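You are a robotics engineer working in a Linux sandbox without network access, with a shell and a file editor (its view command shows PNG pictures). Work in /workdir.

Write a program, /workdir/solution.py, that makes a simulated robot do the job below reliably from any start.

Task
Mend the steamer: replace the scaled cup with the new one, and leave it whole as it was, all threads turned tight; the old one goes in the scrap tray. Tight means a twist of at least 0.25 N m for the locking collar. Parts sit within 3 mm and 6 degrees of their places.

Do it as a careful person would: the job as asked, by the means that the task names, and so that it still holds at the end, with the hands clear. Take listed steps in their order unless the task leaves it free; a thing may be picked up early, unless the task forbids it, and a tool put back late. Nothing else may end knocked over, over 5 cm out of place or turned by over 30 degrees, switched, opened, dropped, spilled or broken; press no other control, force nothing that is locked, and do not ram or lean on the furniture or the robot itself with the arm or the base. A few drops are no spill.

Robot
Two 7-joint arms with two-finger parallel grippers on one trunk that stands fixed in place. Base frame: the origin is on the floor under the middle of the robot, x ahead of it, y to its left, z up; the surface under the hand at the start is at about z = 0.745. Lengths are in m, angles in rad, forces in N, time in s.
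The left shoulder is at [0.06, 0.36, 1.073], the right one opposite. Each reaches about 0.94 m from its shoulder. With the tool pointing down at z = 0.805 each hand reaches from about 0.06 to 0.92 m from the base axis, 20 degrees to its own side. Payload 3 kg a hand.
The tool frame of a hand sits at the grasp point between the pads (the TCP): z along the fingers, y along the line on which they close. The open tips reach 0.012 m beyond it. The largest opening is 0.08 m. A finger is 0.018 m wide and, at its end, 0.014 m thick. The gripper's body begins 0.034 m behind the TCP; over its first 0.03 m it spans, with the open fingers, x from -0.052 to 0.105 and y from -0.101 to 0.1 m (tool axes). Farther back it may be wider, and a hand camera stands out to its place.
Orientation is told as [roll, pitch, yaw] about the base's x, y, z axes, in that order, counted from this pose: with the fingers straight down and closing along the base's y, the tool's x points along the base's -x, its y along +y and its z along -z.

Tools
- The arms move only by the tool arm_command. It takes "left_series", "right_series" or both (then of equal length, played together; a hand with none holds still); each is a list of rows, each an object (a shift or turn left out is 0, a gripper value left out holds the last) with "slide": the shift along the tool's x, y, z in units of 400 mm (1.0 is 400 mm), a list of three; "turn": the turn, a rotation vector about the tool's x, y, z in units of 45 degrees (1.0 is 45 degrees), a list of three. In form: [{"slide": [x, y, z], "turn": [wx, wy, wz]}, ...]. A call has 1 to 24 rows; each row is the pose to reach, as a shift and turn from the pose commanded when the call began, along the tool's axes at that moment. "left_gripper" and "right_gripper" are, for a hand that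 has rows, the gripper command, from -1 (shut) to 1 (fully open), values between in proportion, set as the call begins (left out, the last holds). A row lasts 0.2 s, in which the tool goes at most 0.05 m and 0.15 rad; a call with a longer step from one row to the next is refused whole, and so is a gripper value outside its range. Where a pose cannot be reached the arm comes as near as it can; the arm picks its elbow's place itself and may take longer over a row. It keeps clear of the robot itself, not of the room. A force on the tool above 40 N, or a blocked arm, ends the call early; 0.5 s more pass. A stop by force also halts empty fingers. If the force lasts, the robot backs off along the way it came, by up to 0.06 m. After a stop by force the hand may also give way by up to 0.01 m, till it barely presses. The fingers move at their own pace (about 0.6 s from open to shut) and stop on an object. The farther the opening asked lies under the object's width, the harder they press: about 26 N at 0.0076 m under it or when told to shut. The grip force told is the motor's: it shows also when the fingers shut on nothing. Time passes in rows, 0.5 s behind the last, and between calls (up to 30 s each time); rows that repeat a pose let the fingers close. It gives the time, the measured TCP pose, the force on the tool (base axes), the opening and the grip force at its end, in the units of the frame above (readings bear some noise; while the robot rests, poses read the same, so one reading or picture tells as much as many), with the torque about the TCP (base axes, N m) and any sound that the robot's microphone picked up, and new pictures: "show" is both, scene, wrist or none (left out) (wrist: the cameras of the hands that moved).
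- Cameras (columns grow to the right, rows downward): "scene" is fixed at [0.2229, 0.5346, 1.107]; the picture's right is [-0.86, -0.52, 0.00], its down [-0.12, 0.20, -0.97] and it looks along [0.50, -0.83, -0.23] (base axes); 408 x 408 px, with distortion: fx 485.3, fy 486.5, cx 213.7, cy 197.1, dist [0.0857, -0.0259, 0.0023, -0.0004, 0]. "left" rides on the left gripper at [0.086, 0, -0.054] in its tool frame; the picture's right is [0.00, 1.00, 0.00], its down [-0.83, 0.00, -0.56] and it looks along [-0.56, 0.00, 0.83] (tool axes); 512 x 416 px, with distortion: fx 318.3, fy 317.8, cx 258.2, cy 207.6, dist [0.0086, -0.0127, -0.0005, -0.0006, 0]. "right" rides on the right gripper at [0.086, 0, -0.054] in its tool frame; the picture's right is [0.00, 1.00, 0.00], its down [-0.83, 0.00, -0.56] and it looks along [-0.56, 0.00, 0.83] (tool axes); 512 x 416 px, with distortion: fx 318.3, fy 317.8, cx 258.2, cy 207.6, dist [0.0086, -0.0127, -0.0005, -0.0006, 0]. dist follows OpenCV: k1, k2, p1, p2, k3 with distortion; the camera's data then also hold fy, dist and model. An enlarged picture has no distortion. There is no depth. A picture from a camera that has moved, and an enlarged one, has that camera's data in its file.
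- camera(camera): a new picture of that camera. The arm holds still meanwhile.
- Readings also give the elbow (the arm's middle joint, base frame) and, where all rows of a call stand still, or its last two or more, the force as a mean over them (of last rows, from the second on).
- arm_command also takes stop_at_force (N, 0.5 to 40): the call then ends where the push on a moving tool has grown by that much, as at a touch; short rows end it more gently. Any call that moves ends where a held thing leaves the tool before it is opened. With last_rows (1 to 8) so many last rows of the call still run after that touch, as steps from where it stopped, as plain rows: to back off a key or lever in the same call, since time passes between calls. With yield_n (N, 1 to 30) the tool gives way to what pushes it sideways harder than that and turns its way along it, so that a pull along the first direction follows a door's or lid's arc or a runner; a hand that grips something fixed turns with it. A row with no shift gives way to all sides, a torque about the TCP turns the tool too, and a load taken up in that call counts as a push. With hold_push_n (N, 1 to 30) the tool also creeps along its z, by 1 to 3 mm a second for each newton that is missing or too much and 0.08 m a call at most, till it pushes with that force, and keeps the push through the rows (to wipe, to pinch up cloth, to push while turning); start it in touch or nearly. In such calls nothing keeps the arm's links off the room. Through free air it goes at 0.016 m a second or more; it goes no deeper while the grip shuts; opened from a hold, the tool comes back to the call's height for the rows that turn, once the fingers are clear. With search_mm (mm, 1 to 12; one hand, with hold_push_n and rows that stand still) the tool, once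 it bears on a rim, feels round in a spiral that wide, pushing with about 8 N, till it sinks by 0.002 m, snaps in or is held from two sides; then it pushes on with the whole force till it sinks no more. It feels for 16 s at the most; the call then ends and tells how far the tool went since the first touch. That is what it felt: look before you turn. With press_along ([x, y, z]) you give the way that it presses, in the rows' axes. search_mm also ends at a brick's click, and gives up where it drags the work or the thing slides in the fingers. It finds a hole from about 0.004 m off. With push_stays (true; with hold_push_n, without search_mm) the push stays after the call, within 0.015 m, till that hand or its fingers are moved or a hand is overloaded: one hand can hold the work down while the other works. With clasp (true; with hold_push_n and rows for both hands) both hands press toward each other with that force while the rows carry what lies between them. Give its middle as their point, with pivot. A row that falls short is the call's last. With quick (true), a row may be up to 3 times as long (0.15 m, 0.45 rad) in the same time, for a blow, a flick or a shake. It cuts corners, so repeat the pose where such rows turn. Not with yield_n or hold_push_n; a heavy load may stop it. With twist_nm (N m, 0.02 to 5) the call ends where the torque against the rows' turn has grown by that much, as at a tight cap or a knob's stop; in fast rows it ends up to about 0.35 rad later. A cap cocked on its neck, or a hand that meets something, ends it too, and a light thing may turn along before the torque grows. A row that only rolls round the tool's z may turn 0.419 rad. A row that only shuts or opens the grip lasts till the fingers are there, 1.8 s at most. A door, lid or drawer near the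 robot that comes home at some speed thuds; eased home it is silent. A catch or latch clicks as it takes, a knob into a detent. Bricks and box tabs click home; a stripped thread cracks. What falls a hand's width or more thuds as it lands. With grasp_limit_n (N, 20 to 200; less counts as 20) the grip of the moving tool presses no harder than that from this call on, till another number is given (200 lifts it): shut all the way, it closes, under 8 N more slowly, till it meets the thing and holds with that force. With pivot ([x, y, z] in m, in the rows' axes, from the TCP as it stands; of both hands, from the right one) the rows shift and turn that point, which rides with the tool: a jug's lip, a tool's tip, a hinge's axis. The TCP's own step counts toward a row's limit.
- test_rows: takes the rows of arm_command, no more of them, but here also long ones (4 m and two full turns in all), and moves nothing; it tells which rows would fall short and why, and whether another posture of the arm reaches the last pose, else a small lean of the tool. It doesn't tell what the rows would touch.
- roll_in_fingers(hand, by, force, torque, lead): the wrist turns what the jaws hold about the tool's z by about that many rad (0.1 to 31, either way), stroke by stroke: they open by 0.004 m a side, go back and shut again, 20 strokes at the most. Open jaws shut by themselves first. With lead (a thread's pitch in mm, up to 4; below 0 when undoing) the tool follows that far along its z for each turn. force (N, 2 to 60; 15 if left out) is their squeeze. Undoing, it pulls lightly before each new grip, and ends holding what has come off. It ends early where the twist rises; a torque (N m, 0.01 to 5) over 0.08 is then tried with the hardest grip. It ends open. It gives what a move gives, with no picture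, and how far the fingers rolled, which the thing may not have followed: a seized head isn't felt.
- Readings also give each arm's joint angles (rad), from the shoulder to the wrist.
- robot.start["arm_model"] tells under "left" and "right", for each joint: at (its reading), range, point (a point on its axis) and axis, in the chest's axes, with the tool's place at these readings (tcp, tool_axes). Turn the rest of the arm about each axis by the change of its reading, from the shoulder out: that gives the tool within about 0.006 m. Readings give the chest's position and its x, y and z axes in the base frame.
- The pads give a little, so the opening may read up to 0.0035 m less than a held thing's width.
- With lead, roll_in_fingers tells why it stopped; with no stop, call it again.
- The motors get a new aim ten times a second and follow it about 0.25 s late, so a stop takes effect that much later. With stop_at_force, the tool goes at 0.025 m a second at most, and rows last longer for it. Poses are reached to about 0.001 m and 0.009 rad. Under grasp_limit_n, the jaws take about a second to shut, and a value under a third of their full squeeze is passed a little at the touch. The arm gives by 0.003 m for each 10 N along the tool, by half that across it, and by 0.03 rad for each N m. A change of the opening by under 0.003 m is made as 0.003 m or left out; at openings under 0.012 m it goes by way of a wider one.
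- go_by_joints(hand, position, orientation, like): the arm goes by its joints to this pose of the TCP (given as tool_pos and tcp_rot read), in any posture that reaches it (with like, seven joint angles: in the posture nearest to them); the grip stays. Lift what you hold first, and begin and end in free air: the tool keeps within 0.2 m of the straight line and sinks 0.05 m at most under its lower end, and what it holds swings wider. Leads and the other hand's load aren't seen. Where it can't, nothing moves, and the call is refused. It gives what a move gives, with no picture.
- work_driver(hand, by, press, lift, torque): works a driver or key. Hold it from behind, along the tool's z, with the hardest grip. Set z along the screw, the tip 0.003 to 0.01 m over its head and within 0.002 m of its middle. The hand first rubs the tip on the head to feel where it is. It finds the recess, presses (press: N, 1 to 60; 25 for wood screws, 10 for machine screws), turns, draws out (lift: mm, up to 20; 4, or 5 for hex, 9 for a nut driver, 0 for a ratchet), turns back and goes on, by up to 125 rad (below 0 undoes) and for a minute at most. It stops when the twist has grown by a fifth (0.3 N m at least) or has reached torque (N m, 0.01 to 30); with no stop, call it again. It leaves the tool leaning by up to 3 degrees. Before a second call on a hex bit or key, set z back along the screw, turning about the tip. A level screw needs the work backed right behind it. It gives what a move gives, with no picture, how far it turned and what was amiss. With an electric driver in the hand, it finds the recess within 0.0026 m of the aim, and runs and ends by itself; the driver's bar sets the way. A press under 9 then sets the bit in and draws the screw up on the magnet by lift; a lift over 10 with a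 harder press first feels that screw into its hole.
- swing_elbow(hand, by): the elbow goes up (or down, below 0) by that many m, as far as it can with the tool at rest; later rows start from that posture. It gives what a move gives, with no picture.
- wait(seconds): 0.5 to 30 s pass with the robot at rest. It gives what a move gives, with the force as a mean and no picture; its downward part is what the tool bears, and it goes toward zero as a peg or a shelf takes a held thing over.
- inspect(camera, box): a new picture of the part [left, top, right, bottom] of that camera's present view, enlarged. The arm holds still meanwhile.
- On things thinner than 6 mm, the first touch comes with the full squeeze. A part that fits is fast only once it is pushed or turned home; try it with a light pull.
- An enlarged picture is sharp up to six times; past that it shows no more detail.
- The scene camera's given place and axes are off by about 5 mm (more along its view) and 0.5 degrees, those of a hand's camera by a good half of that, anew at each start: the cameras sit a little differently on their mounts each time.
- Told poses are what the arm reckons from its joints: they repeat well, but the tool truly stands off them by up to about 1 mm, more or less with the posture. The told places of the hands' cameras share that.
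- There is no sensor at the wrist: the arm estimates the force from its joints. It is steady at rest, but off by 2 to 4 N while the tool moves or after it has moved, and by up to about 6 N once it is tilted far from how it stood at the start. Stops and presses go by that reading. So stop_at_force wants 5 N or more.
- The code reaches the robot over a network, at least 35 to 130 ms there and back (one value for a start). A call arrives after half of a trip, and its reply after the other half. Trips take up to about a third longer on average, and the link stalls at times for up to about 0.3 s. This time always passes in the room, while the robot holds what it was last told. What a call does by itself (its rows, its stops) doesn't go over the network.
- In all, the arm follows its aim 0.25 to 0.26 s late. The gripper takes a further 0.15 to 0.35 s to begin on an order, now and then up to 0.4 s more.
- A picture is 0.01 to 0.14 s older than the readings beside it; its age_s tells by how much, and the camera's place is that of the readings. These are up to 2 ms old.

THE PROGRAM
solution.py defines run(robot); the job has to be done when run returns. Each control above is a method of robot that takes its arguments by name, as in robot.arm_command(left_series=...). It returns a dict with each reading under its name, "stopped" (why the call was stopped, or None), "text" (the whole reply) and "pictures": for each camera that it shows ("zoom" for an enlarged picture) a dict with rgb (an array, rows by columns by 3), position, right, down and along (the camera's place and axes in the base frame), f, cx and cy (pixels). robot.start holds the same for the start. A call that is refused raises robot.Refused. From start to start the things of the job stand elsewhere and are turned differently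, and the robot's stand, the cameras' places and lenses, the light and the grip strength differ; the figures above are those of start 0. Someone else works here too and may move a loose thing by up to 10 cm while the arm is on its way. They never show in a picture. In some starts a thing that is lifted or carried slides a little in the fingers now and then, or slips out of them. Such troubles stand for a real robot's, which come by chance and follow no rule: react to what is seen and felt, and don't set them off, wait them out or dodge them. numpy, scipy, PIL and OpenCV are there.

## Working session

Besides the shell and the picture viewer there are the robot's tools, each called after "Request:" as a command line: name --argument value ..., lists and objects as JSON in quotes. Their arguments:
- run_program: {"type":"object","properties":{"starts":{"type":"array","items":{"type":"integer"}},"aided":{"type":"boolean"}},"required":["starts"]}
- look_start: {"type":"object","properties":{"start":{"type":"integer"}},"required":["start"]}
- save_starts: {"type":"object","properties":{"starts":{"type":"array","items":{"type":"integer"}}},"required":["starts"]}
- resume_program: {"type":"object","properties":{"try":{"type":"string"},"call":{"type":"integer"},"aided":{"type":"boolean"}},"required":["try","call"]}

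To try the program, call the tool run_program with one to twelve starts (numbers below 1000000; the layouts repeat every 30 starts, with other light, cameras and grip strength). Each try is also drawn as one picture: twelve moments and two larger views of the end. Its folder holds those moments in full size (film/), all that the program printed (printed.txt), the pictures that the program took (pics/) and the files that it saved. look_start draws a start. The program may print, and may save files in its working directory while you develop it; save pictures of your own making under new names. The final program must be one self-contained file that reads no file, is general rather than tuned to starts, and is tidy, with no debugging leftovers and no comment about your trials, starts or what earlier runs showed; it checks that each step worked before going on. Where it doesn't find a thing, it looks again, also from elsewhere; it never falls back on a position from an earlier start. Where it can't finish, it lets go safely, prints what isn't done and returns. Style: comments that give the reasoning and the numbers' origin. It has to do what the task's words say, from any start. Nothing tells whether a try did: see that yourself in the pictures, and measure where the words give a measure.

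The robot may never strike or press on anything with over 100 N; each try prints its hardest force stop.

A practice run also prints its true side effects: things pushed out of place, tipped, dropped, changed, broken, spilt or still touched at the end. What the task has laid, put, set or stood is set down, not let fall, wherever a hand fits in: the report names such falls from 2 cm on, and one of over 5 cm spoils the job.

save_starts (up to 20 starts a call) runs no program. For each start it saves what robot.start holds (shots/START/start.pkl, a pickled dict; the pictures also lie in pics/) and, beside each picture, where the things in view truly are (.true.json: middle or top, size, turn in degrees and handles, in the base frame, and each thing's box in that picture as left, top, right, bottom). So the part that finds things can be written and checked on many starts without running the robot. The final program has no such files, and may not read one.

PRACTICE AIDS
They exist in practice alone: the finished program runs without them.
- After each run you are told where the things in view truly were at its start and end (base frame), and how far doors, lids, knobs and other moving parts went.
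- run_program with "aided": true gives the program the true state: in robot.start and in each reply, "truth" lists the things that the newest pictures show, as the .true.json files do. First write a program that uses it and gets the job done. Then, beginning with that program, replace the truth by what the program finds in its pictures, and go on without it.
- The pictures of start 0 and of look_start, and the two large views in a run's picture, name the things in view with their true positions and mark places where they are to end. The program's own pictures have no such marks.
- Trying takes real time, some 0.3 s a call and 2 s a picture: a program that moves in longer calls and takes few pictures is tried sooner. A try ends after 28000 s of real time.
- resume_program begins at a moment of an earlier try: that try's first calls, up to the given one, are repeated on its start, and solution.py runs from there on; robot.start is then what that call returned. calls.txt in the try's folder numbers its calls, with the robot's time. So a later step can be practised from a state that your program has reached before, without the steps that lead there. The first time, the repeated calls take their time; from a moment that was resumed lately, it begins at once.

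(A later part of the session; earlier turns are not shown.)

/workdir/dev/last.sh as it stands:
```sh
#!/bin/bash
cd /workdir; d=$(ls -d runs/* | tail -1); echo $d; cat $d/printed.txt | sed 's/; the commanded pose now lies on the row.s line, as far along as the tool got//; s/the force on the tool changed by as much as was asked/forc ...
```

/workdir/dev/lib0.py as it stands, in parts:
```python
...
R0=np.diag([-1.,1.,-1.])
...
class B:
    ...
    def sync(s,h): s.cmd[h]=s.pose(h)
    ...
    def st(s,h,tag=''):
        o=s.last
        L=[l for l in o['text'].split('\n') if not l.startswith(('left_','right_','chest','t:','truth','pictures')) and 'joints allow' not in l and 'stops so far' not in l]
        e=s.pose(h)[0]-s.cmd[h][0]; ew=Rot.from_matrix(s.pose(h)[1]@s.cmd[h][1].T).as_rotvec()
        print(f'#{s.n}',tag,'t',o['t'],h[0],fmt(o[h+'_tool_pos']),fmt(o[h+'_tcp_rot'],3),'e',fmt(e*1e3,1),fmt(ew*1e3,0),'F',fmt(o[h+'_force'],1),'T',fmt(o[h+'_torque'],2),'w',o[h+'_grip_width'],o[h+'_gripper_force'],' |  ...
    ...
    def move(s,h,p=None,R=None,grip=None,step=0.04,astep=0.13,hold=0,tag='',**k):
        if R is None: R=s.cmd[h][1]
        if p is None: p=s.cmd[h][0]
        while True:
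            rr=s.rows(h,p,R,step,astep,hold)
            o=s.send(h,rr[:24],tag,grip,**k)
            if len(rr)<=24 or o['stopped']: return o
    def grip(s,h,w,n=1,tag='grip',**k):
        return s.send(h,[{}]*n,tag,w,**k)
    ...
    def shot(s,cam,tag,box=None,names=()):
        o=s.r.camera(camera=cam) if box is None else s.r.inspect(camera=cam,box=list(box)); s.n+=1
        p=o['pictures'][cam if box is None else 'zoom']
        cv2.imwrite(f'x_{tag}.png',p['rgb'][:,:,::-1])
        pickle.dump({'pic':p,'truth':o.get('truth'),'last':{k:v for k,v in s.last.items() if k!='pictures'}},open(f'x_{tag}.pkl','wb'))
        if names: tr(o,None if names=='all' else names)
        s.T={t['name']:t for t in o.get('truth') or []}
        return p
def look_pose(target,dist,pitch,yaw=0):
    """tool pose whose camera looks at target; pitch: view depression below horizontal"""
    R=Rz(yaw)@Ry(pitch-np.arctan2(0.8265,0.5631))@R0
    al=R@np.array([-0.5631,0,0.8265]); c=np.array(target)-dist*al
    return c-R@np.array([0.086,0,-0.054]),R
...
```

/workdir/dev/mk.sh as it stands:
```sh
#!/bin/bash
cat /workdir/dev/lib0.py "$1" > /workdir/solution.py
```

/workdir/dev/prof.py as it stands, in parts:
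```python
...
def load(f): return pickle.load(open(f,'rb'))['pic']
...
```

```bash
cd /workdir; dev/last.sh | cut -c1-200 | grep -v "^{" | grep -v "steamer base"
```

```text
runs/019_start12
#1 turn t 286.6 r [0.6594 0.0104 0.8888] [0.000 -0.003 0.545] e [0.4 0.7 -0.3] [2 -3 -3] F [-3.5 -2.6 15.0] T [0.34 -0.10 0.21] w 0.0542 34.9 
        locking collar [0.66, 0.01, 0.869]  -102.0 0 [0.833, 0.906]
#3 turn t 288.2 r [0.6594 0.0106 0.8886] [0.000 -0.002 0.143] e [0.4 0.9 -0.5] [0 -2 -5] F [-4.8 -1.4 14.9] T [-0.02 -0.24 0.17] w 0.0542 34.8 
        locking collar [0.66, 0.01, 0.869]  -125.0 0 [0.832, 0.905]
#5 turn t 289.8 r [0.6593 0.0106 0.8885] [0.002 -0.003 -0.253] e [0.3 0.9 -0.6] [1 -3 -1] F [-3.8 0.4 15.0] T [-0.15 0.01 0.12] w 0.0542 34.4 
        locking collar [0.66, 0.01, 0.869]  -148.0 0 [0.832, 0.905]
#7 turn t 291.4 r [0.6595 0.0108 0.8884] [0.000 -0.002 -0.651] e [0.5 1.1 -0.7] [-1 -2 1] F [-4.5 -0.4 15.3] T [-0.18 -0.17 0.10] w 0.0542 34.9 
        locking collar [0.66, 0.01, 0.869]  -171.0 0 [0.832, 0.905]
#9 turn t 293.0 r [0.6596 0.0109 0.8882] [0.001 0.000 -1.054] e [0.6 1.2 -0.9] [0 -1 -2] F [-3.0 1.5 15.5] T [-0.22 -0.01 0.10] w 0.0542 35.2 
        locking collar [0.66, 0.01, 0.868]  166.0 0 [0.832, 0.905]
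#14 turn t 300.2 r [0.6598 0.0099 0.8792] [0.003 0.000 1.901] e [0.8 0.2 -9.0] [-1 3 -3] F [-4.2 0.1 14.1] T [-0.09 0.01 0.13] w 0.0602 35.4 
        locking collar [0.66, 0.01, 0.868]  143.0 0 [0.832, 0.905]
#16 turn t 301.8 r [0.6598 0.0099 0.8790] [0.003 -0.005 1.502] e [0.8 0.2 -9.2] [5 3 -2] F [-4.0 0.3 15.4] T [-0.08 0.06 0.21] w 0.0602 36.3 
        locking collar [0.66, 0.01, 0.868]  120.0 0 [0.831, 0.904]
#18 turn t 303.5 r [0.6596 0.0100 0.8789] [0.004 -0.004 1.101] e [0.6 0.3 -9.3] [5 2 -3] F [-4.3 -0.5 15.5] T [0.02 -0.04 0.21] w 0.0602 36.1 
        locking collar [0.66, 0.01, 0.868]  97.0 0 [0.831, 0.904]
#20 turn t 305.1 r [0.6596 0.0100 0.8787] [0.003 -0.003 0.702] e [0.6 0.3 -9.5] [4 -0 -2] F [-4.2 -1.6 14.5] T [0.27 -0.16 0.19] w 0.0602 36.5 
        locking collar [0.66, 0.01, 0.868]  74.0 0 [0.831, 0.904]
#22 turn t 306.7 r [0.6596 0.0101 0.8785] [0.002 -0.005 0.302] e [0.6 0.4 -9.7] [3 -4 -2] F [-3.5 -1.6 15.2] T [0.12 -0.05 0.16] w 0.0602 36.3 
        locking collar [0.66, 0.01, 0.867]  51.0 0 [0.831, 0.904]
#24 turn t 308.7 r [0.6596 0.0104 0.8782] [0.002 0.002 -0.096] e [0.6 0.7 -10.0] [2 2 -0] F [-4.2 -1.2 15.5] T [-0.12 -0.15 0.28] w 0.0602 35.5 
        locking collar [0.66, 0.01, 0.867]  28.0 0 [0.831, 0.904]
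#26 turn t 310.3 r [0.6596 0.0105 0.8780] [0.002 -0.002 -0.499] e [0.6 0.8 -10.2] [1 -3 -3] F [-4.3 -0.1 15.1] T [-0.03 -0.32 0.18] w 0.0602 35.4 
        locking collar [0.66, 0.01, 0.867]  5.0 0 [0.83, 0.904]
#28 turn t 311.9 r [0.6598 0.0105 0.8778] [0.002 0.002 -0.899] e [0.8 0.8 -10.4] [3 -0 -3] F [-4.1 -1.0 14.4] T [0.03 -0.22 0.06] w 0.0602 35.9 
        locking collar [0.66, 0.01, 0.867]  -17.0 0 [0.83, 0.903]
#30 turn t 313.5 r [0.6601 0.0103 0.8776] [0.004 0.002 -1.300] e [1.1 0.6 -10.6] [3 -3 -4] F [-3.8 0.1 14.4] T [-0.14 -0.06 0.02] w 0.0602 35.9 
        locking collar [0.66, 0.01, 0.867]  -40.0 0 [0.83, 0.903]
#35 turn t 321.1 r [0.6597 0.0099 0.8691] [0.007 0.000 1.901] e [0.7 0.2 -8.5] [-2 7 -5] F [-4.3 0.1 14.1] T [-0.16 -0.07 0.12] w 0.0602 36.1 
        locking collar [0.66, 0.01, 0.866]  -56.0 0 [0.83, 0.903]
#37 turn t 322.7 r [0.6596 0.0099 0.8688] [0.005 -0.002 1.501] e [0.6 0.2 -8.8] [2 5 -5] F [-5.5 -0.5 15.1] T [-0.06 -0.05 0.15] w 0.0602 35.3 
        locking collar [0.66, 0.01, 0.866]  -78.0 0 [0.83, 0.903]
#39 turn t 324.3 r [0.6598 0.0102 0.8688] [0.005 -0.003 1.103] e [0.8 0.5 -8.8] [5 3 -3] F [-4.4 -1.7 14.5] T [0.19 -0.09 0.16] w 0.0602 35.9 
        locking collar [0.66, 0.01, 0.866]  -101.0 0 [0.83, 0.903]
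#41 turn t 325.9 r [0.6598 0.0102 0.8687] [0.005 -0.004 0.700] e [0.8 0.5 -8.9] [6 0 -6] F [-4.9 -1.9 13.7] T [0.20 -0.26 0.09] w 0.0602 35.8 
        locking collar [0.66, 0.01, 0.866]  -124.0 0 [0.829, 0.902]
#43 turn t 327.3 r [0.6599 0.0103 0.8684] [0.004 -0.004 0.335] e [0.9 0.6 -9.2] [5 -3 29] F [-1.9 0.9 1.7] T [-0.01 -0.24 -0.23] w 0.0602 35.7 stopped in row 4 (right hand): the torque grew by the amo
        locking collar [0.66, 0.01, 0.866]  -145.0 0 [0.829, 0.902]
#45 tight t 328.7 r [0.6601 0.0104 0.8679] [0.000 -0.009 0.316] e [1.1 0.7 -9.7] [3 -9 21] F [-7.1 -5.3 21.5] T [-0.23 -0.05 0.41] w 0.0602 36.3 
        locking collar [0.66, 0.01, 0.866]  -145.0 0 [0.829, 0.902]
#47 tight t 330.1 r [0.6602 0.0105 0.8679] [0.000 -0.009 0.277] e [1.2 0.8 -9.7] [2 -9 22] F [-7.9 -3.0 19.7] T [-0.42 -0.19 0.52] w 0.0602 35.5 
        locking collar [0.66, 0.01, 0.866]  -147.0 0 [0.829, 0.902]
#49 tight t 331.5 r [0.6603 0.0105 0.8679] [0.000 -0.009 0.237] e [1.3 0.8 -9.7] [2 -9 22] F [-7.8 -3.2 18.8] T [-0.26 -0.19 0.55] w 0.0602 35.3 
        locking collar [0.66, 0.01, 0.866]  -150.0 0 [0.829, 0.902]
#51 tight t 332.9 r [0.6604 0.0106 0.8679] [0.000 -0.009 0.199] e [1.4 0.9 -9.7] [2 -9 24] F [-7.7 -3.5 18.8] T [-0.34 -0.18 0.57] w 0.0602 35.8 
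        locking collar [0.66, 0.01, 0.866]  -152.0 0 [0.829, 0.902]
#53 tight t 334.3 r [0.6605 0.0106 0.8678] [0.000 -0.009 0.162] e [1.5 0.9 -9.8] [1 -9 27] F [-5.7 -2.4 19.2] T [-0.29 -0.13 0.54] w 0.0602 35.4 
        locking collar [0.66, 0.01, 0.866]  -154.0 0 [0.829, 0.902]
#55 tight t 335.7 r [0.6605 0.0106 0.8678] [0.000 -0.009 0.122] e [1.5 0.9 -9.8] [1 -9 27] F [-5.1 -2.7 20.7] T [-0.34 -0.07 0.52] w 0.0602 34.8 
        locking collar [0.66, 0.01, 0.866]  -156.0 0 [0.829, 0.902]
#57 tight t 337.1 r [0.6617 0.0104 0.8679] [0.002 -0.011 0.075] e [2.7 0.7 -9.7] [3 -11 20] F [-3.9 -3.6 20.0] T [-0.24 -0.07 0.57] w 0.06 34.4 
        locking collar [0.66, 0.01, 0.866]  -157.0 0 [0.829, 0.902]
#59 tight t 338.6 r [0.6623 0.0106 0.8680] [0.003 -0.010 0.039] e [3.3 0.9 -9.6] [3 -10 24] F [-2.7 -1.6 18.7] T [-0.34 -0.08 0.62] w 0.0595 33.8 
        locking collar [0.66, 0.01, 0.866]  -157.0 0 [0.829, 0.902]
#61 tight t 340.0 r [0.6625 0.0106 0.8680] [0.003 -0.010 0.019] e [3.5 0.9 -9.6] [3 -10 44] F [0.9 -0.8 20.6] T [-0.40 0.07 1.21] w 0.0595 33.5 
        locking collar [0.66, 0.01, 0.866]  -157.0 0 [0.829, 0.902]
351 340.0 s camera
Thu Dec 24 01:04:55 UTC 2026
```

```bash
cd /workdir; ls runs/*/x_*.png | tr '\n' ' '; cat dev/mont.py; cat dev/prof.py; python3 dev/mont.py dev/m.png 3 $(ls runs/014*/x_e*.png runs/015*/x_f*.png runs/016*/x_g*.png | head -12)
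```

```text
runs/004_start12/x_leaf.png runs/004_start12/x_leaf0.png runs/004_start12/x_leaf1.png runs/004_start12/x_leaf2.png runs/004_start12/x_leaf3.png runs/004_start12/x_side.png runs/004_start12/x_sidez.png runs/004_start12/x_sidez2.png runs/004_start12/x_table.png runs/004_start12/x_top.png runs/004_start12/x_topz.png runs/005_start12/x_a0.png runs/005_start12/x_a1.png runs/005_start12/x_a1r.png runs/005_start12/x_a2r.png runs/005_start12/x_a3r.png runs/005_start12/x_a4.png runs/005_start12/x_a4r.png runs/006_start12/x_b1r.png runs/006_start12/x_b2.png runs/006_start12/x_b3.png runs/006_start12/x_b4.png runs/006_start12/x_b4l.png runs/008_start12/x_c0.png runs/008_start12/x_c1.png runs/008_start12/x_c2.png runs/009_start12/x_h0.png runs/009_start12/x_h1.png runs/009_start12/x_h2.png runs/009_start12/x_h3.png runs/009_start12/x_h4.png runs/010_start12/x_d0.png runs/013_start12/x_d0.png runs/014_start12/x_e0.png runs/014_start12/x_e0r.png runs/014_start12/x_e1.png runs/014_start12/x_e2.png runs/014_start12/x_e3.png runs/014_start12/x_e4.png runs/015_start12/x_f0.png runs/015_start12/x_f0l.png runs/015_start12/x_f1.png runs/015_start12/x_f1l.png runs/015_start12/x_f2.png runs/015_start12/x_f3.png runs/015_start12/x_f4.png runs/015_start12/x_f4l.png runs/015_start12/x_f5.png runs/015_start12/x_f6.png runs/015_start12/x_f7.png runs/015_start12/x_f8.png runs/015_start12/x_f9.png runs/015_start12/x_f9r.png runs/016_start12/x_g0.png runs/016_start12/x_g1.png runs/016_start12/x_g2.png runs/016_start12/x_g3.png import sys,cv2,numpy as np
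# mont.py out cols files... ; a file name ending in @r is turned by 180 degrees
out,cols=sys.argv[1],int(sys.argv[2]); ims=[]
for f in sys.argv[3:]:
    r=f.endswith('@r'); f=f[:-2] if r else f
    im=cv2.imread(f); im=cv2.resize(im,(512,416))
    if r: im=im[::-1,::-1].copy()
    cv2.putText(im,f.split('/')[-1][:-4],(4,14),0,0.5,(0,255,255),1); ims.append(im)
while len(ims)%cols: ims.append(np.zeros_like(ims[0]))
cv2.imwrite(out,np.vstack([np.hstack(ims[i:i+cols]) for i in range(0,len(ims),cols)]))
import sys,pickle,cv2,numpy as np
def load(f): return pickle.load(open(f,'rb'))['pic']
def proj(p,X):
    d=np.atleast_2d(X)-p['position']; z=d@p['along']
    return np.c_[p['cx']+p['f']*(d@p['right'])/z, p['cy']+p.get('fy',p['f'])*(d@p['down'])/z]
def ray(p,u,v):
    d=p['along']+(u-p['cx'])/p['f']*p['right']+(v-p['cy'])/p.get('fy',p['f'])*p['down']; return d/np.linalg.norm(d)
def rz(p,u,v,c):
    """closest approach of the ray to a vertical axis at c: signed radius and z"""
    d=ray(p,u,v); o=p['position']; e=d[:2]; t=((np.array(c)-o[:2])@e)/(e@e); X=o+t*d
    w=X[:2]-c; return np.sign(e[0]*w[1]-e[1]*w[0])*np.linalg.norm(w),X[2]
def grid(f,c,out,zs,rs,k=2):
    p=load(f); im=cv2.resize(p['rgb'][:,:,::-1],None,fx=k,fy=k,interpolation=cv2.INTER_CUBIC)
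    e=np.array(c)-p['position'][:2]; e/=np.linalg.norm(e); n=np.array([-e[1],e[0]])
    P=lambda r,z: tuple(((proj(p,[*(c+r*n),z])[0]+0.5)*k-0.5).round().astype(int))
    ov=im.copy()
    for z in zs:
        cv2.line(ov,P(rs[0],z),P(rs[-1],z),(0,255,0),1); cv2.putText(ov,'%.3f'%z,P(rs[0],z),0,0.4,(0,255,255),1)
    for r in rs:
        cv2.line(ov,P(r,zs[0]),P(r,zs[-1]),(0,255,0),1)
    im=cv2.addWeighted(im,0.55,ov,0.45,0)
    cv2.imwrite(out,im[::-1,::-1] if False else im)
if __name__=='__main__':
    d='runs/004_start12/'
    p=load(d+'x_sidez.pkl'); print({k:v for k,v in p.items() if k!='rgb'})
    c=np.array([0.66,0.01])
    def fl(p,u,v): return rz(p,511-u,415-v,c)
    for name,pts in [('x_sidez',[(151,47),(368,47),(156,56),(363,56),(215,168),(301,170),(216,197),(301,199),(211,226),(306,226),(210,255),(307,257),(202,268),(315,268),(201,290),(314,290),(190,288),(326,288),(166,360),(350,360),(165,385),(351,385)]),
                     ('x_sidez2',[(148,88),(377,92),(152,170),(371,172),(148,178),(374,178),(150,235),(373,235),(138,245),(383,245),(139,315),(381,318),(113,355),(409,357),(108,0),(420,0)])]:
        p=load(d+name+'.pkl')
        for u,v in pts: print(name,u,v,np.round(fl(p,u,v),4))
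```

View /workdir/dev/m.png

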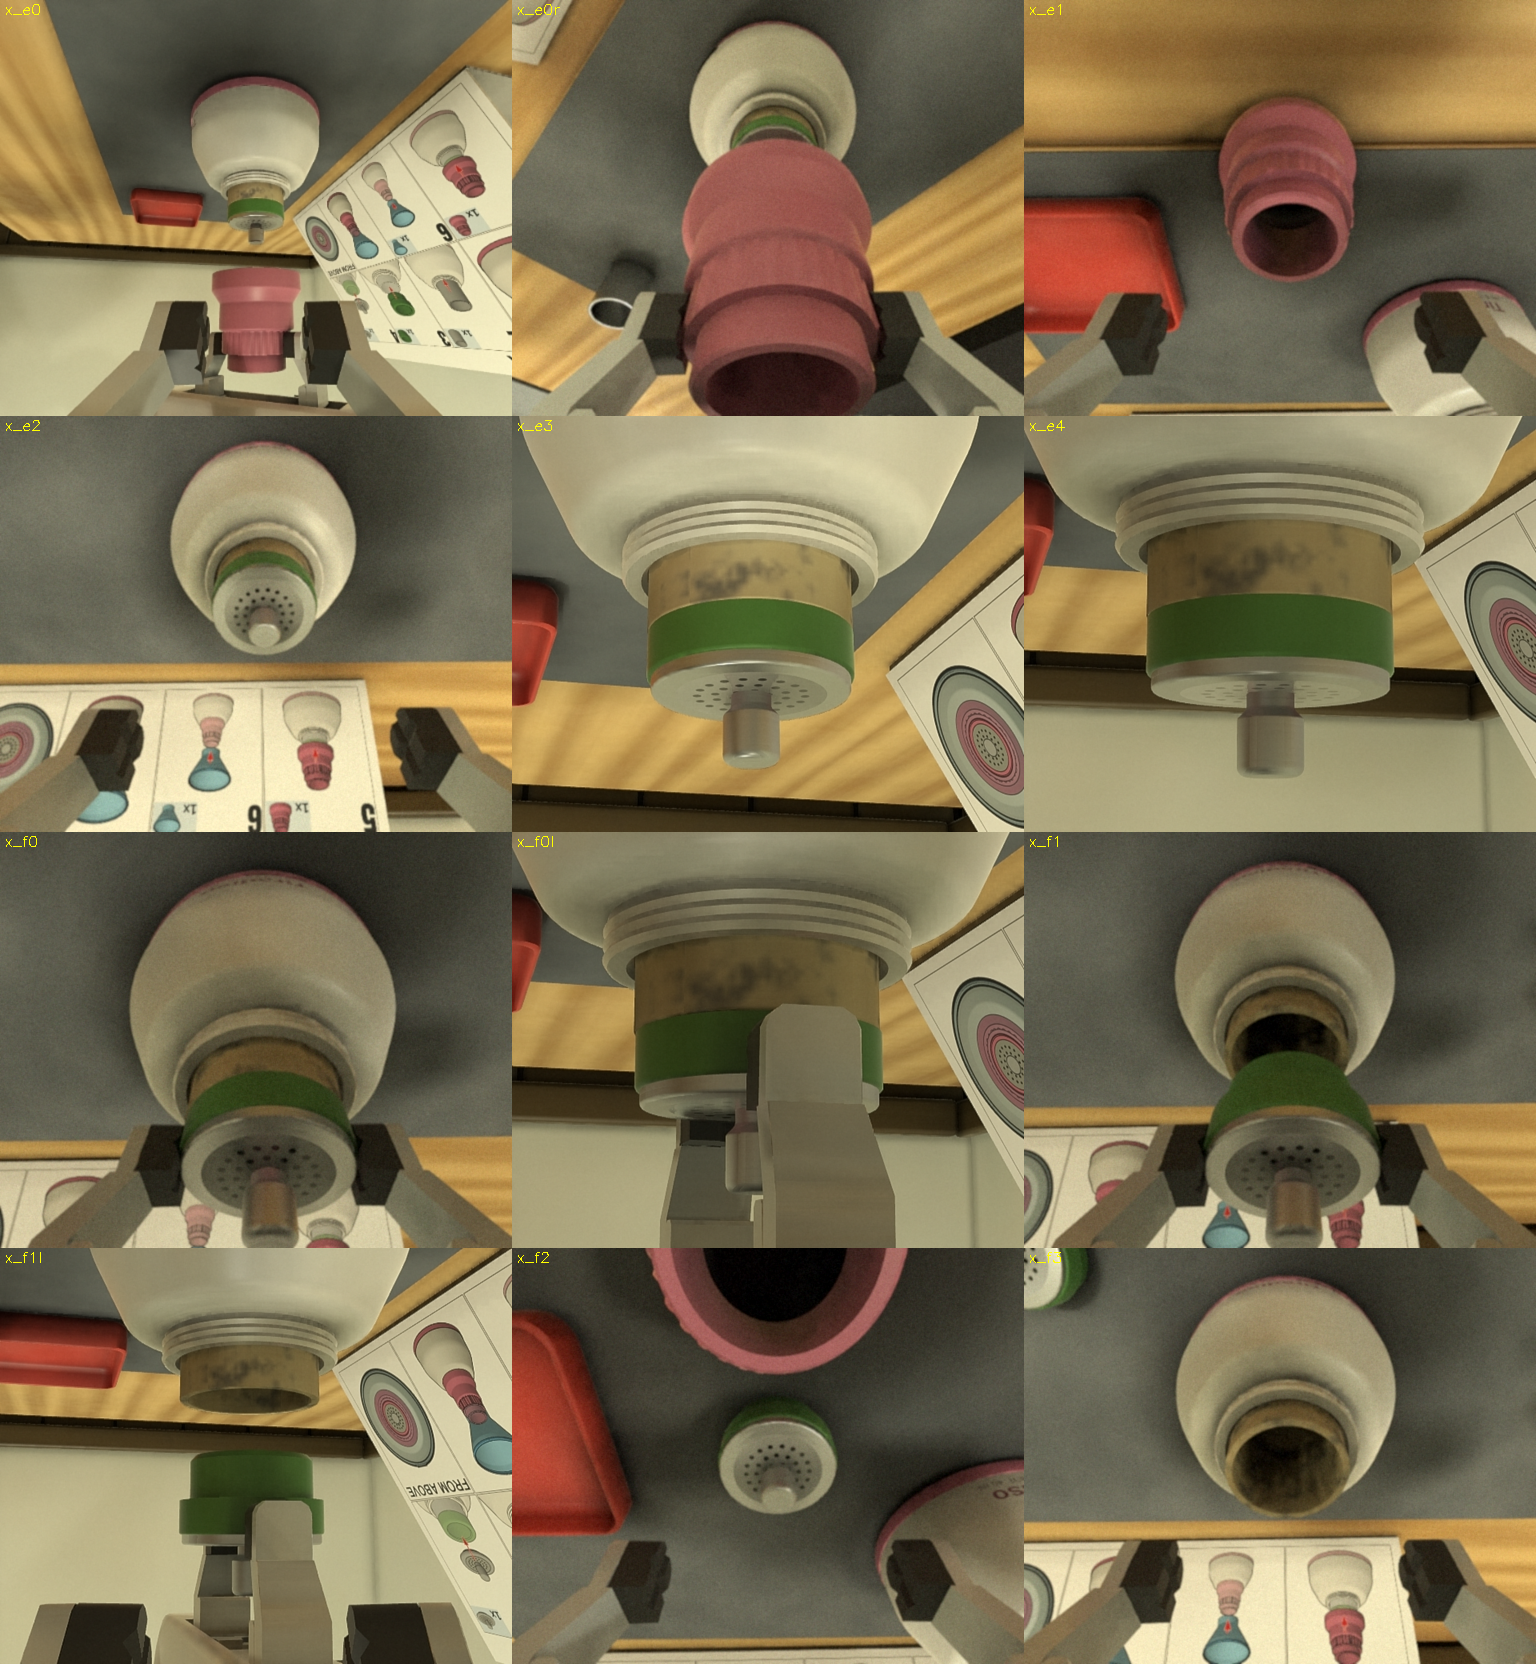

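```bash
cd /workdir; python3 dev/mont.py dev/m.png 3 runs/015*/x_f{4,5,6,7,8,9}.png runs/016*/x_g{0,1,3}.png runs/009*/x_h{0,2}.png runs/005*/x_a0.png
```

```text
(no output)
```

View /workdir/dev/m.png

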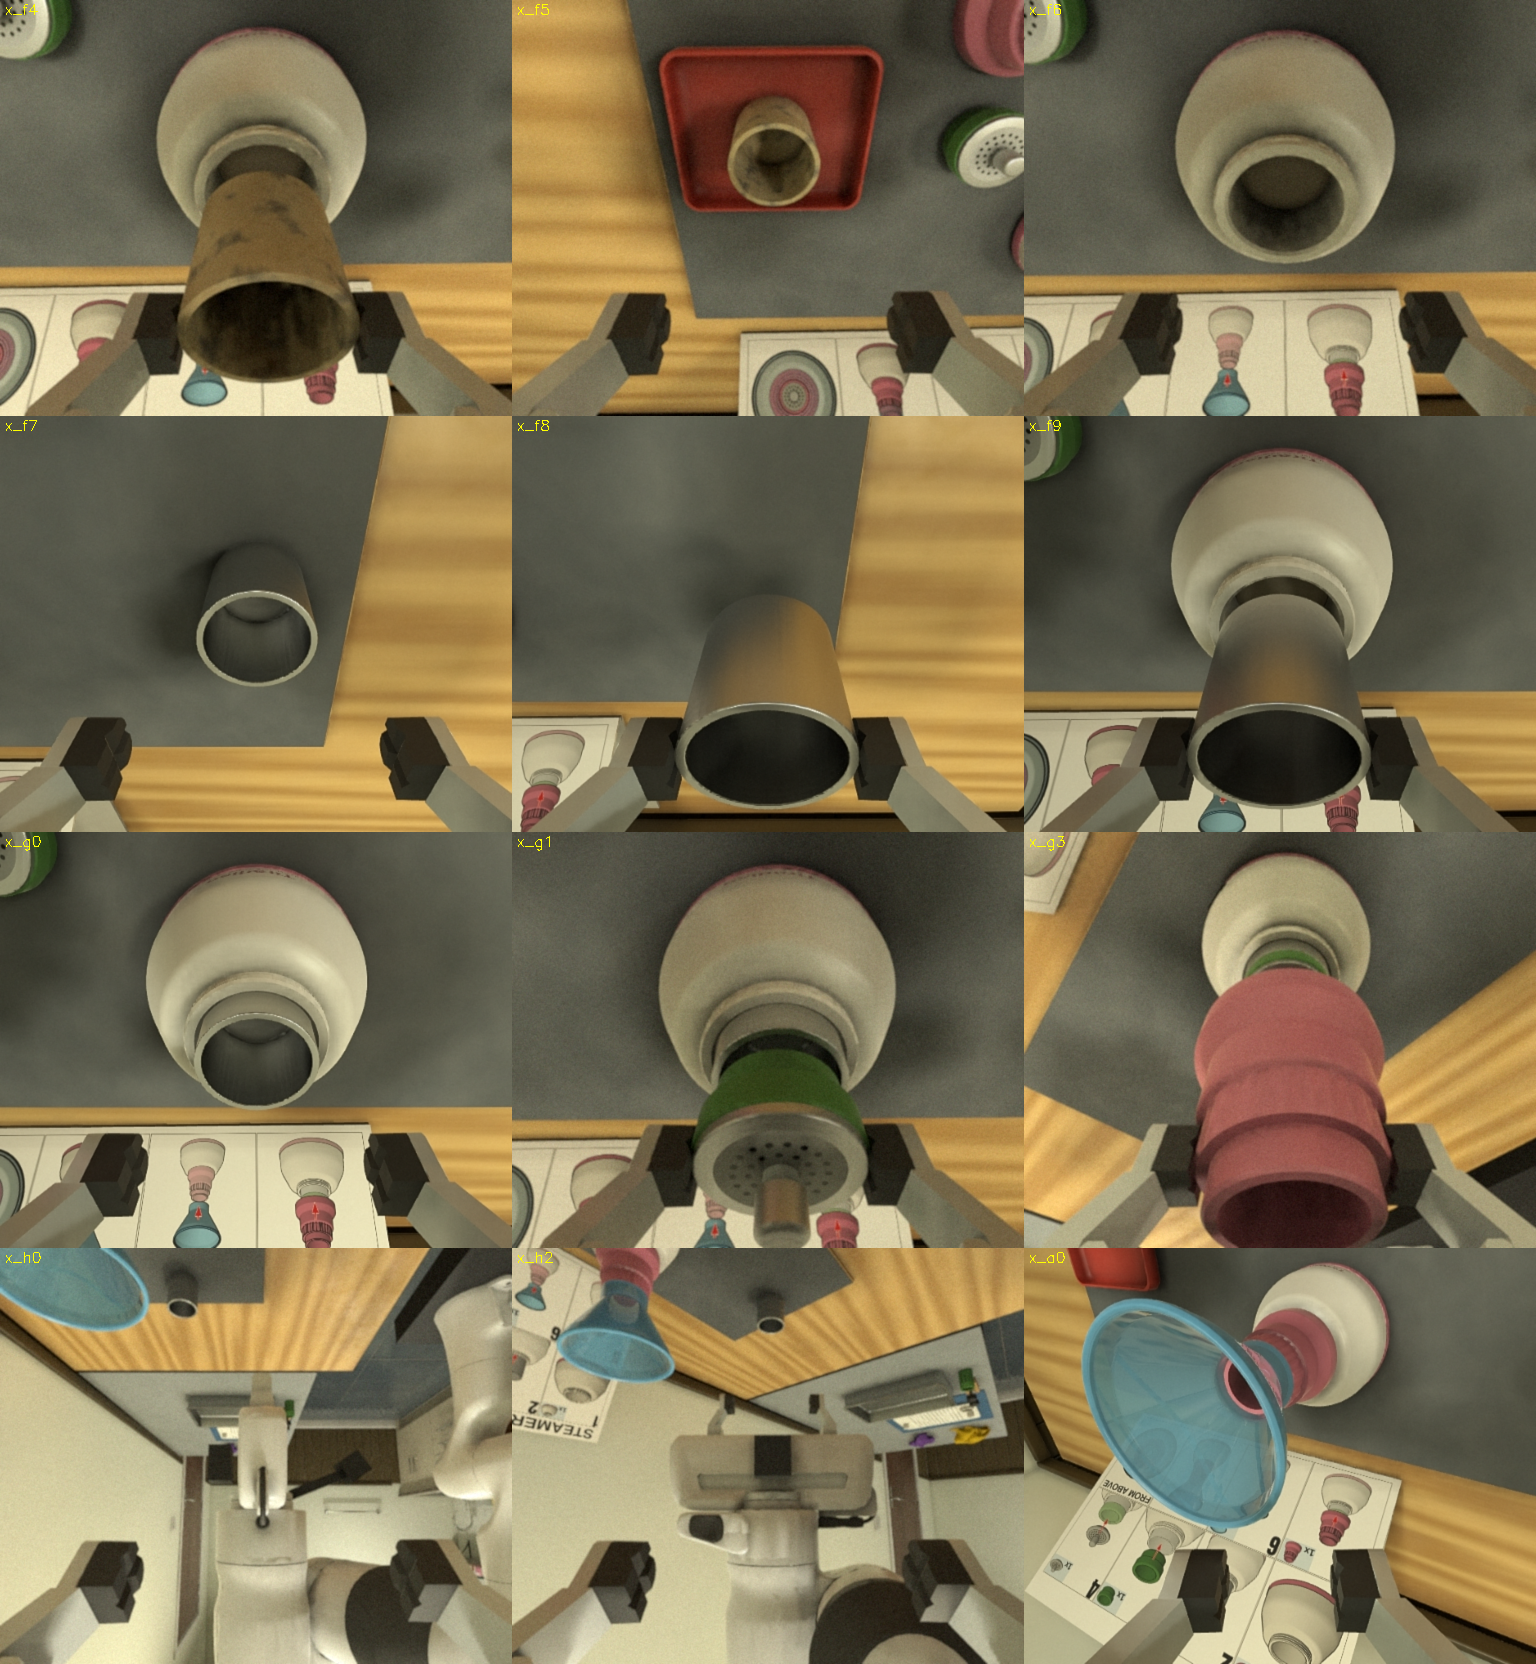

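```bash
cd /workdir; python3 dev/mont.py dev/m.png 3 runs/005*/x_a{1,4,4r}.png runs/006*/x_b{2,3,4}.png; python3 - <<'EOF'
import json,glob,numpy as np
for s in range(30):
    T={}
    for f in glob.glob(f'/workdir/shots/{s}/pics/*.true.json'):
        d=json.load(open(f)); d=d if isinstance(d,list) else d.get('things',d)
        for t in d:
            if 'centre' in t: T[t['name']]=np.array(t['centre'][:2])
    S=T['steamer base'] if 'steamer base' in T else T['face hood']; tray=S+[-0.085,-0.275]; c=T.get('new cup',np.array([np.nan]*2))
    L=np.array([0.06,0.36]);R=np.array([0.06,-0.36]); n=np.linalg.norm
    print(s,S,c,'S: L%.3f R%.3f  tray: L%.3f R%.3f  cup: L%.3f R%.3f'%(n(S-L),n(S-R),n(tray-L),n(tray-R),n(c-L),n(c-R)), 'old %.3f new %.3f'%(min(max(n(S-a),n(tray-a)) for a in(L,R)),min(max(n(S-a),n(c-a)) for a in(L,R))))
EOF
```

```text
0 [ 0.76 -0.09] [0.705 0.125] S: L0.832 R0.750  tray: L0.951 R0.615  cup: L0.686 R0.807 old 0.750 new 0.807
1 [ 0.81 -0.09] [0.818 0.026] S: L0.875 R0.797  tray: L0.984 R0.665  cup: L0.828 R0.851 old 0.797 new 0.851
2 [0.76 0.11] [0.689 0.251] S: L0.743 R0.843  tray: L0.809 R0.645  cup: L0.638 R0.877 old 0.809 new 0.743
3 [ 0.66 -0.09] [0.714 0.036] S: L0.750 R0.658  tray: L0.889 R0.515  cup: L0.730 R0.765 old 0.658 new 0.750
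4 [ 0.71 -0.04] [0.702 0.187] S: L0.763 R0.724  tray: L0.880 R0.567  cup: L0.665 R0.843 old 0.724 new 0.763
5 [ 0.71 -0.04] [0.695 0.196] S: L0.763 R0.724  tray: L0.880 R0.567  cup: L0.656 R0.844 old 0.724 new 0.763
6 [0.81 0.11] [0.85 0.25] S: L0.791 R0.885  tray: L0.847 R0.693  cup: L0.798 R0.998 old 0.847 new 0.798
7 [0.76 0.11] [0.676 0.255] S: L0.743 R0.843  tray: L0.809 R0.645  cup: L0.625 R0.870 old 0.809 new 0.743
8 [0.66 0.11] [0.596 0.345] S: L0.650 R0.762  tray: L0.735 R0.551  cup: L0.536 R0.886 old 0.735 new 0.650
9 [0.71 0.01] [0.714 0.179] S: L0.738 R0.748  tray: L0.843 R0.573  cup: L0.679 R0.847 old 0.748 new 0.738
10 [0.71 0.11] [0.673 0.229] S: L0.696 R0.802  tray: L0.771 R0.598  cup: L0.627 R0.850 old 0.771 new 0.696
11 [0.71 0.06] [0.745 0.211] S: L0.716 R0.774  tray: L0.806 R0.583  cup: L0.701 R0.892 old 0.774 new 0.716
12 [0.66 0.01] [0.635 0.272] S: L0.695 R0.705  tray: L0.810 R0.524  cup: L0.582 R0.854 old 0.705 new 0.695
13 [0.76 0.11] [0.676 0.385] S: L0.743 R0.843  tray: L0.809 R0.645  cup: L0.617 R0.967 old 0.809 new 0.743
14 [0.71 0.01] [0.684 0.137] S: L0.738 R0.748  tray: L0.843 R0.573  cup: L0.663 R0.798 old 0.748 new 0.738
15 [ 0.76 -0.09] [0.684 0.191] S: L0.832 R0.750  tray: L0.951 R0.615  cup: L0.646 R0.832 old 0.750 new 0.832
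16 [0.66 0.01] [0.623 0.246] S: L0.695 R0.705  tray: L0.810 R0.524  cup: L0.574 R0.827 old 0.705 new 0.695
17 [0.76 0.01] [0.71  0.187] S: L0.783 R0.792  tray: L0.877 R0.622  cup: L0.673 R0.850 old 0.792 new 0.783
18 [0.71 0.01] [0.639 0.153] S: L0.738 R0.748  tray: L0.843 R0.573  cup: L0.615 R0.774 old 0.748 new 0.738
19 [ 0.76 -0.04] [0.769 0.101] S: L0.806 R0.770  tray: L0.913 R0.617  cup: L0.755 R0.846 old 0.770 new 0.806
20 [ 0.71 -0.09] [0.694 0.054] S: L0.791 R0.704  tray: L0.919 R0.565  cup: L0.704 R0.757 old 0.704 new 0.757
21 [ 0.76 -0.04] [0.762 0.203] S: L0.806 R0.770  tray: L0.913 R0.617  cup: L0.719 R0.900 old 0.770 new 0.806
22 [ 0.66 -0.04] [0.643 0.072] S: L0.721 R0.680  tray: L0.849 R0.517  cup: L0.650 R0.726 old 0.680 new 0.721
23 [ 0.76 -0.04] [0.678 0.101] S: L0.806 R0.770  tray: L0.913 R0.617  cup: L0.670 R0.771 old 0.770 new 0.771
24 [0.71 0.06] [0.705 0.267] S: L0.716 R0.774  tray: L0.806 R0.583  cup: L0.652 R0.900 old 0.774 new 0.716
25 [ 0.66 -0.04] [0.705 0.086] S: L0.721 R0.680  tray: L0.849 R0.517  cup: L0.701 R0.784 old 0.680 new 0.721
26 [ 0.76 -0.09] [0.67  0.194] S: L0.832 R0.750  tray: L0.951 R0.615  cup: L0.632 R0.824 old 0.750 new 0.824
27 [0.71 0.01] [0.733 0.219] S: L0.738 R0.748  tray: L0.843 R0.573  cup: L0.688 R0.888 old 0.748 new 0.738
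28 [ 0.76 -0.04] [0.731 0.185] S: L0.806 R0.770  tray: L0.913 R0.617  cup: L0.693 R0.864 old 0.770 new 0.806
29 [0.76 0.01] [0.718 0.217] S: L0.783 R0.792  tray: L0.877 R0.622  cup: L0.673 R0.875 old 0.792 new 0.783
```

View /workdir/dev/m.png

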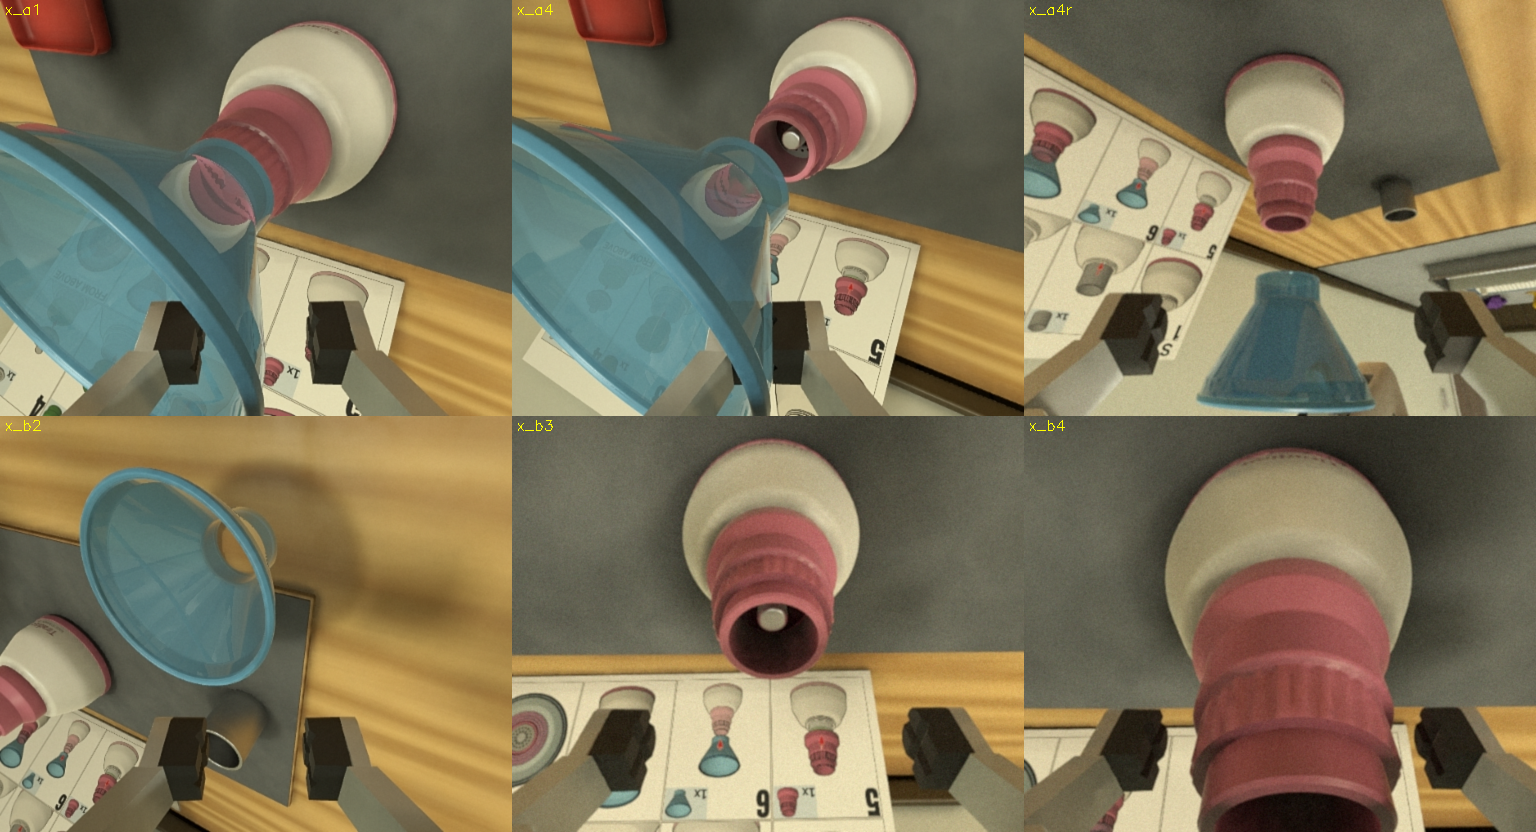

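```bash
cd /workdir; cat > dev/e14.py <<'EOF'
def run(robot):
    b=B(robot); b.verbose=False
    S=np.array([0.659,0.0097,0.754])
    b.move('left',b.cmd['left'][0]+[0,0,0.03])
    b.move('left',[0.62,0.17,0.93]); b.move('left',[0.62,0.17,0.83]); b.move('left',[0.62,0.17,0.80],step=0.005,stop_at_force=5)
    b.grip('left',0.08); b.sync('left'); b.move('left',[0.62,0.17,1.0]); b.move('left',[0.5,0.4,1.05])
    def views(h,name,T,L):
        for dep,yaw,d in L:
            p,R=look_pose(T,d,np.radians(dep),yaw)
            q=b.cmd[h][0]
            z=max(p[2],0.97)
            b.move(h,[q[0],q[1],max(q[2],0.97)]); b.move(h,[p[0],p[1],z],R); o=b.move(h,p,R,hold=2)
            if o['stopped']: b.st(h,'view'); b.sync(h)
            b.shot(h,f'k_{name}_{h[0]}_{dep}_{yaw}_{d}')
    b.sync('right'); b.move('right',b.cmd['right'][0]+[0,0,0.05],grip=0.08)
    views('right','base',S+[0,0,0.04],[(12,0.8,0.22),(30,0.9,0.22),(45,0.3,0.22),(60,-0.8,0.22),(60,0.4,0.22),(60,1.6,0.22),(75,0.4,0.25),(60,2.6,0.22),(60,0.4,0.33)])
    views('right','collar',[0.5,-0.12,0.79],[(12,0.3,0.2),(35,0.5,0.2),(55,-0.6,0.18),(55,1.4,0.18),(75,0.4,0.2)])
    views('right','basket',[0.58,-0.119,0.775],[(18,1.4,0.18),(35,1.3,0.17),(60,-0.6,0.17),(60,2.2,0.17),(78,0.4,0.18)])
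    views('right','old',[0.576,-0.264,0.785],[(25,0.6,0.18),(55,-0.6,0.17),(55,1.2,0.17),(75,0.2,0.2)])
    b.move('right',b.cmd['right'][0]+[0,0,0.1]); b.move('right',[0.5,-0.4,1.05],R0)
    views('left','base',S+[0,0,0.04],[(14,-0.2,0.22),(35,-0.5,0.22),(60,0.8,0.22),(60,-0.4,0.22),(60,-1.6,0.22),(75,-0.4,0.25),(60,-0.4,0.33)])
    views('left','new',[0.62,0.17,0.78],[(18,-1.3,0.18),(40,-1.2,0.18),(55,0.8,0.17),(55,-1.4,0.17),(75,-0.2,0.2)])
    views('left','hood',[0.458,0.261,0.79],[(10,-0.3,0.22),(25,0.5,0.22),(45,-1.0,0.22),(60,0.8,0.22),(75,-0.2,0.25)])
EOF
dev/mk.sh dev/e14.py
```

```text
(no output)
```

Request:
resume_program --try "015_start12" --call 203 --aided true

```text
start 12: the program ran to its end; ended at 410 s after 170 calls; force stops 1, the hardest at 40 N; side effects: none; picture: runs/020_start12/film.png
truly, at the start (base frame, m): new cup middle [0.635, 0.272, 0.781], turned -37.0 degrees; vent lid middle [0.66, 0.01, 0.872], turned -90.0 degrees; locking collar middle [0.66, 0.01, 0.866], turned -90.0 degrees; face hood middle [0.66, 0.01, 0.935], turned -90.0 degrees; scrap top [0.575, -0.265, 0.758], turned -90.0 degrees; scrap tray middle [0.575, -0.265, 0.765], turned -90.0 degrees; steamer base middle [0.66, 0.01, 0.796], turned -90.0 degrees; leaflet middle [0.915, -0.09, 0.878], turned -89.0 degrees; grey work board middle [0.64, -0.01, 0.749], turned -90.0 degrees
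truly, at the end (base frame, m): new cup middle [0.621, 0.17, 0.781], turned -37.0 degrees; herb basket middle [0.581, -0.119, 0.768], turned -87.0 degrees; vent lid middle [0.581, -0.119, 0.789], turned -87.0 degrees; locking collar middle [0.5, -0.12, 0.79], turned 73.0 degrees; face hood middle [0.458, 0.261, 0.789], turned -90.0 degrees; scaled cup middle [0.575, -0.264, 0.785], turned -87.0 degrees; scrap top [0.575, -0.265, 0.758], turned -90.0 degrees; scrap tray middle [0.575, -0.265, 0.765], turned -90.0 degrees; steamer base middle [0.659, 0.01, 0.796], turned -87.0 degrees; grey work board middle [0.64, -0.01, 0.749], turned -90.0 degrees
#67 view t 277.2 r [0.5571 -0.1721 0.9090] [0.082 -0.484 1.199] e [-0.8 3.2 -55.1] [-6 1 6] F [-2.2 -0.4 2.3] T [0.05 -0.26 0.02] w 0.08 0.1 the right forearm leant on something, up to 42 N | hardest press of base, trunk or arm so far: 34 N | stopped in row 2 (right hand): the arm was blocked; the commanded pose is now the measured one
#87 view t 305.4 r [0.5395 -0.2578 0.9706] [0.007 -0.351 0.567] e [-0.5 3.6 3.6] [-8 -3 8] F [-0.7 0.6 2.1] T [0.07 -0.05 0.20] w 0.08 0.1 the right forearm leant on something, up to 32 N | hardest press of base, trunk or arm so far: 34 N | stopped in row 1 (right hand): the arm was blocked (forearm on something outside); the commanded pose is now the measured one
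#153 view t 389.6 l [0.5237 0.2138 0.9670] [-0.019 -0.078 -0.244] e [-3.0 -0.8 -2.2] [-5 2 -10] F [0.9 0.9 -0.3] T [-0.07 0.07 0.06] w 0.0795 0.1 the right forearm leant on something, up to 19 N | hardest press of base, trunk or arm so far: 34 N | stopped in row 1 (right hand): the arm was blocked; the commanded pose is now the measured one
```

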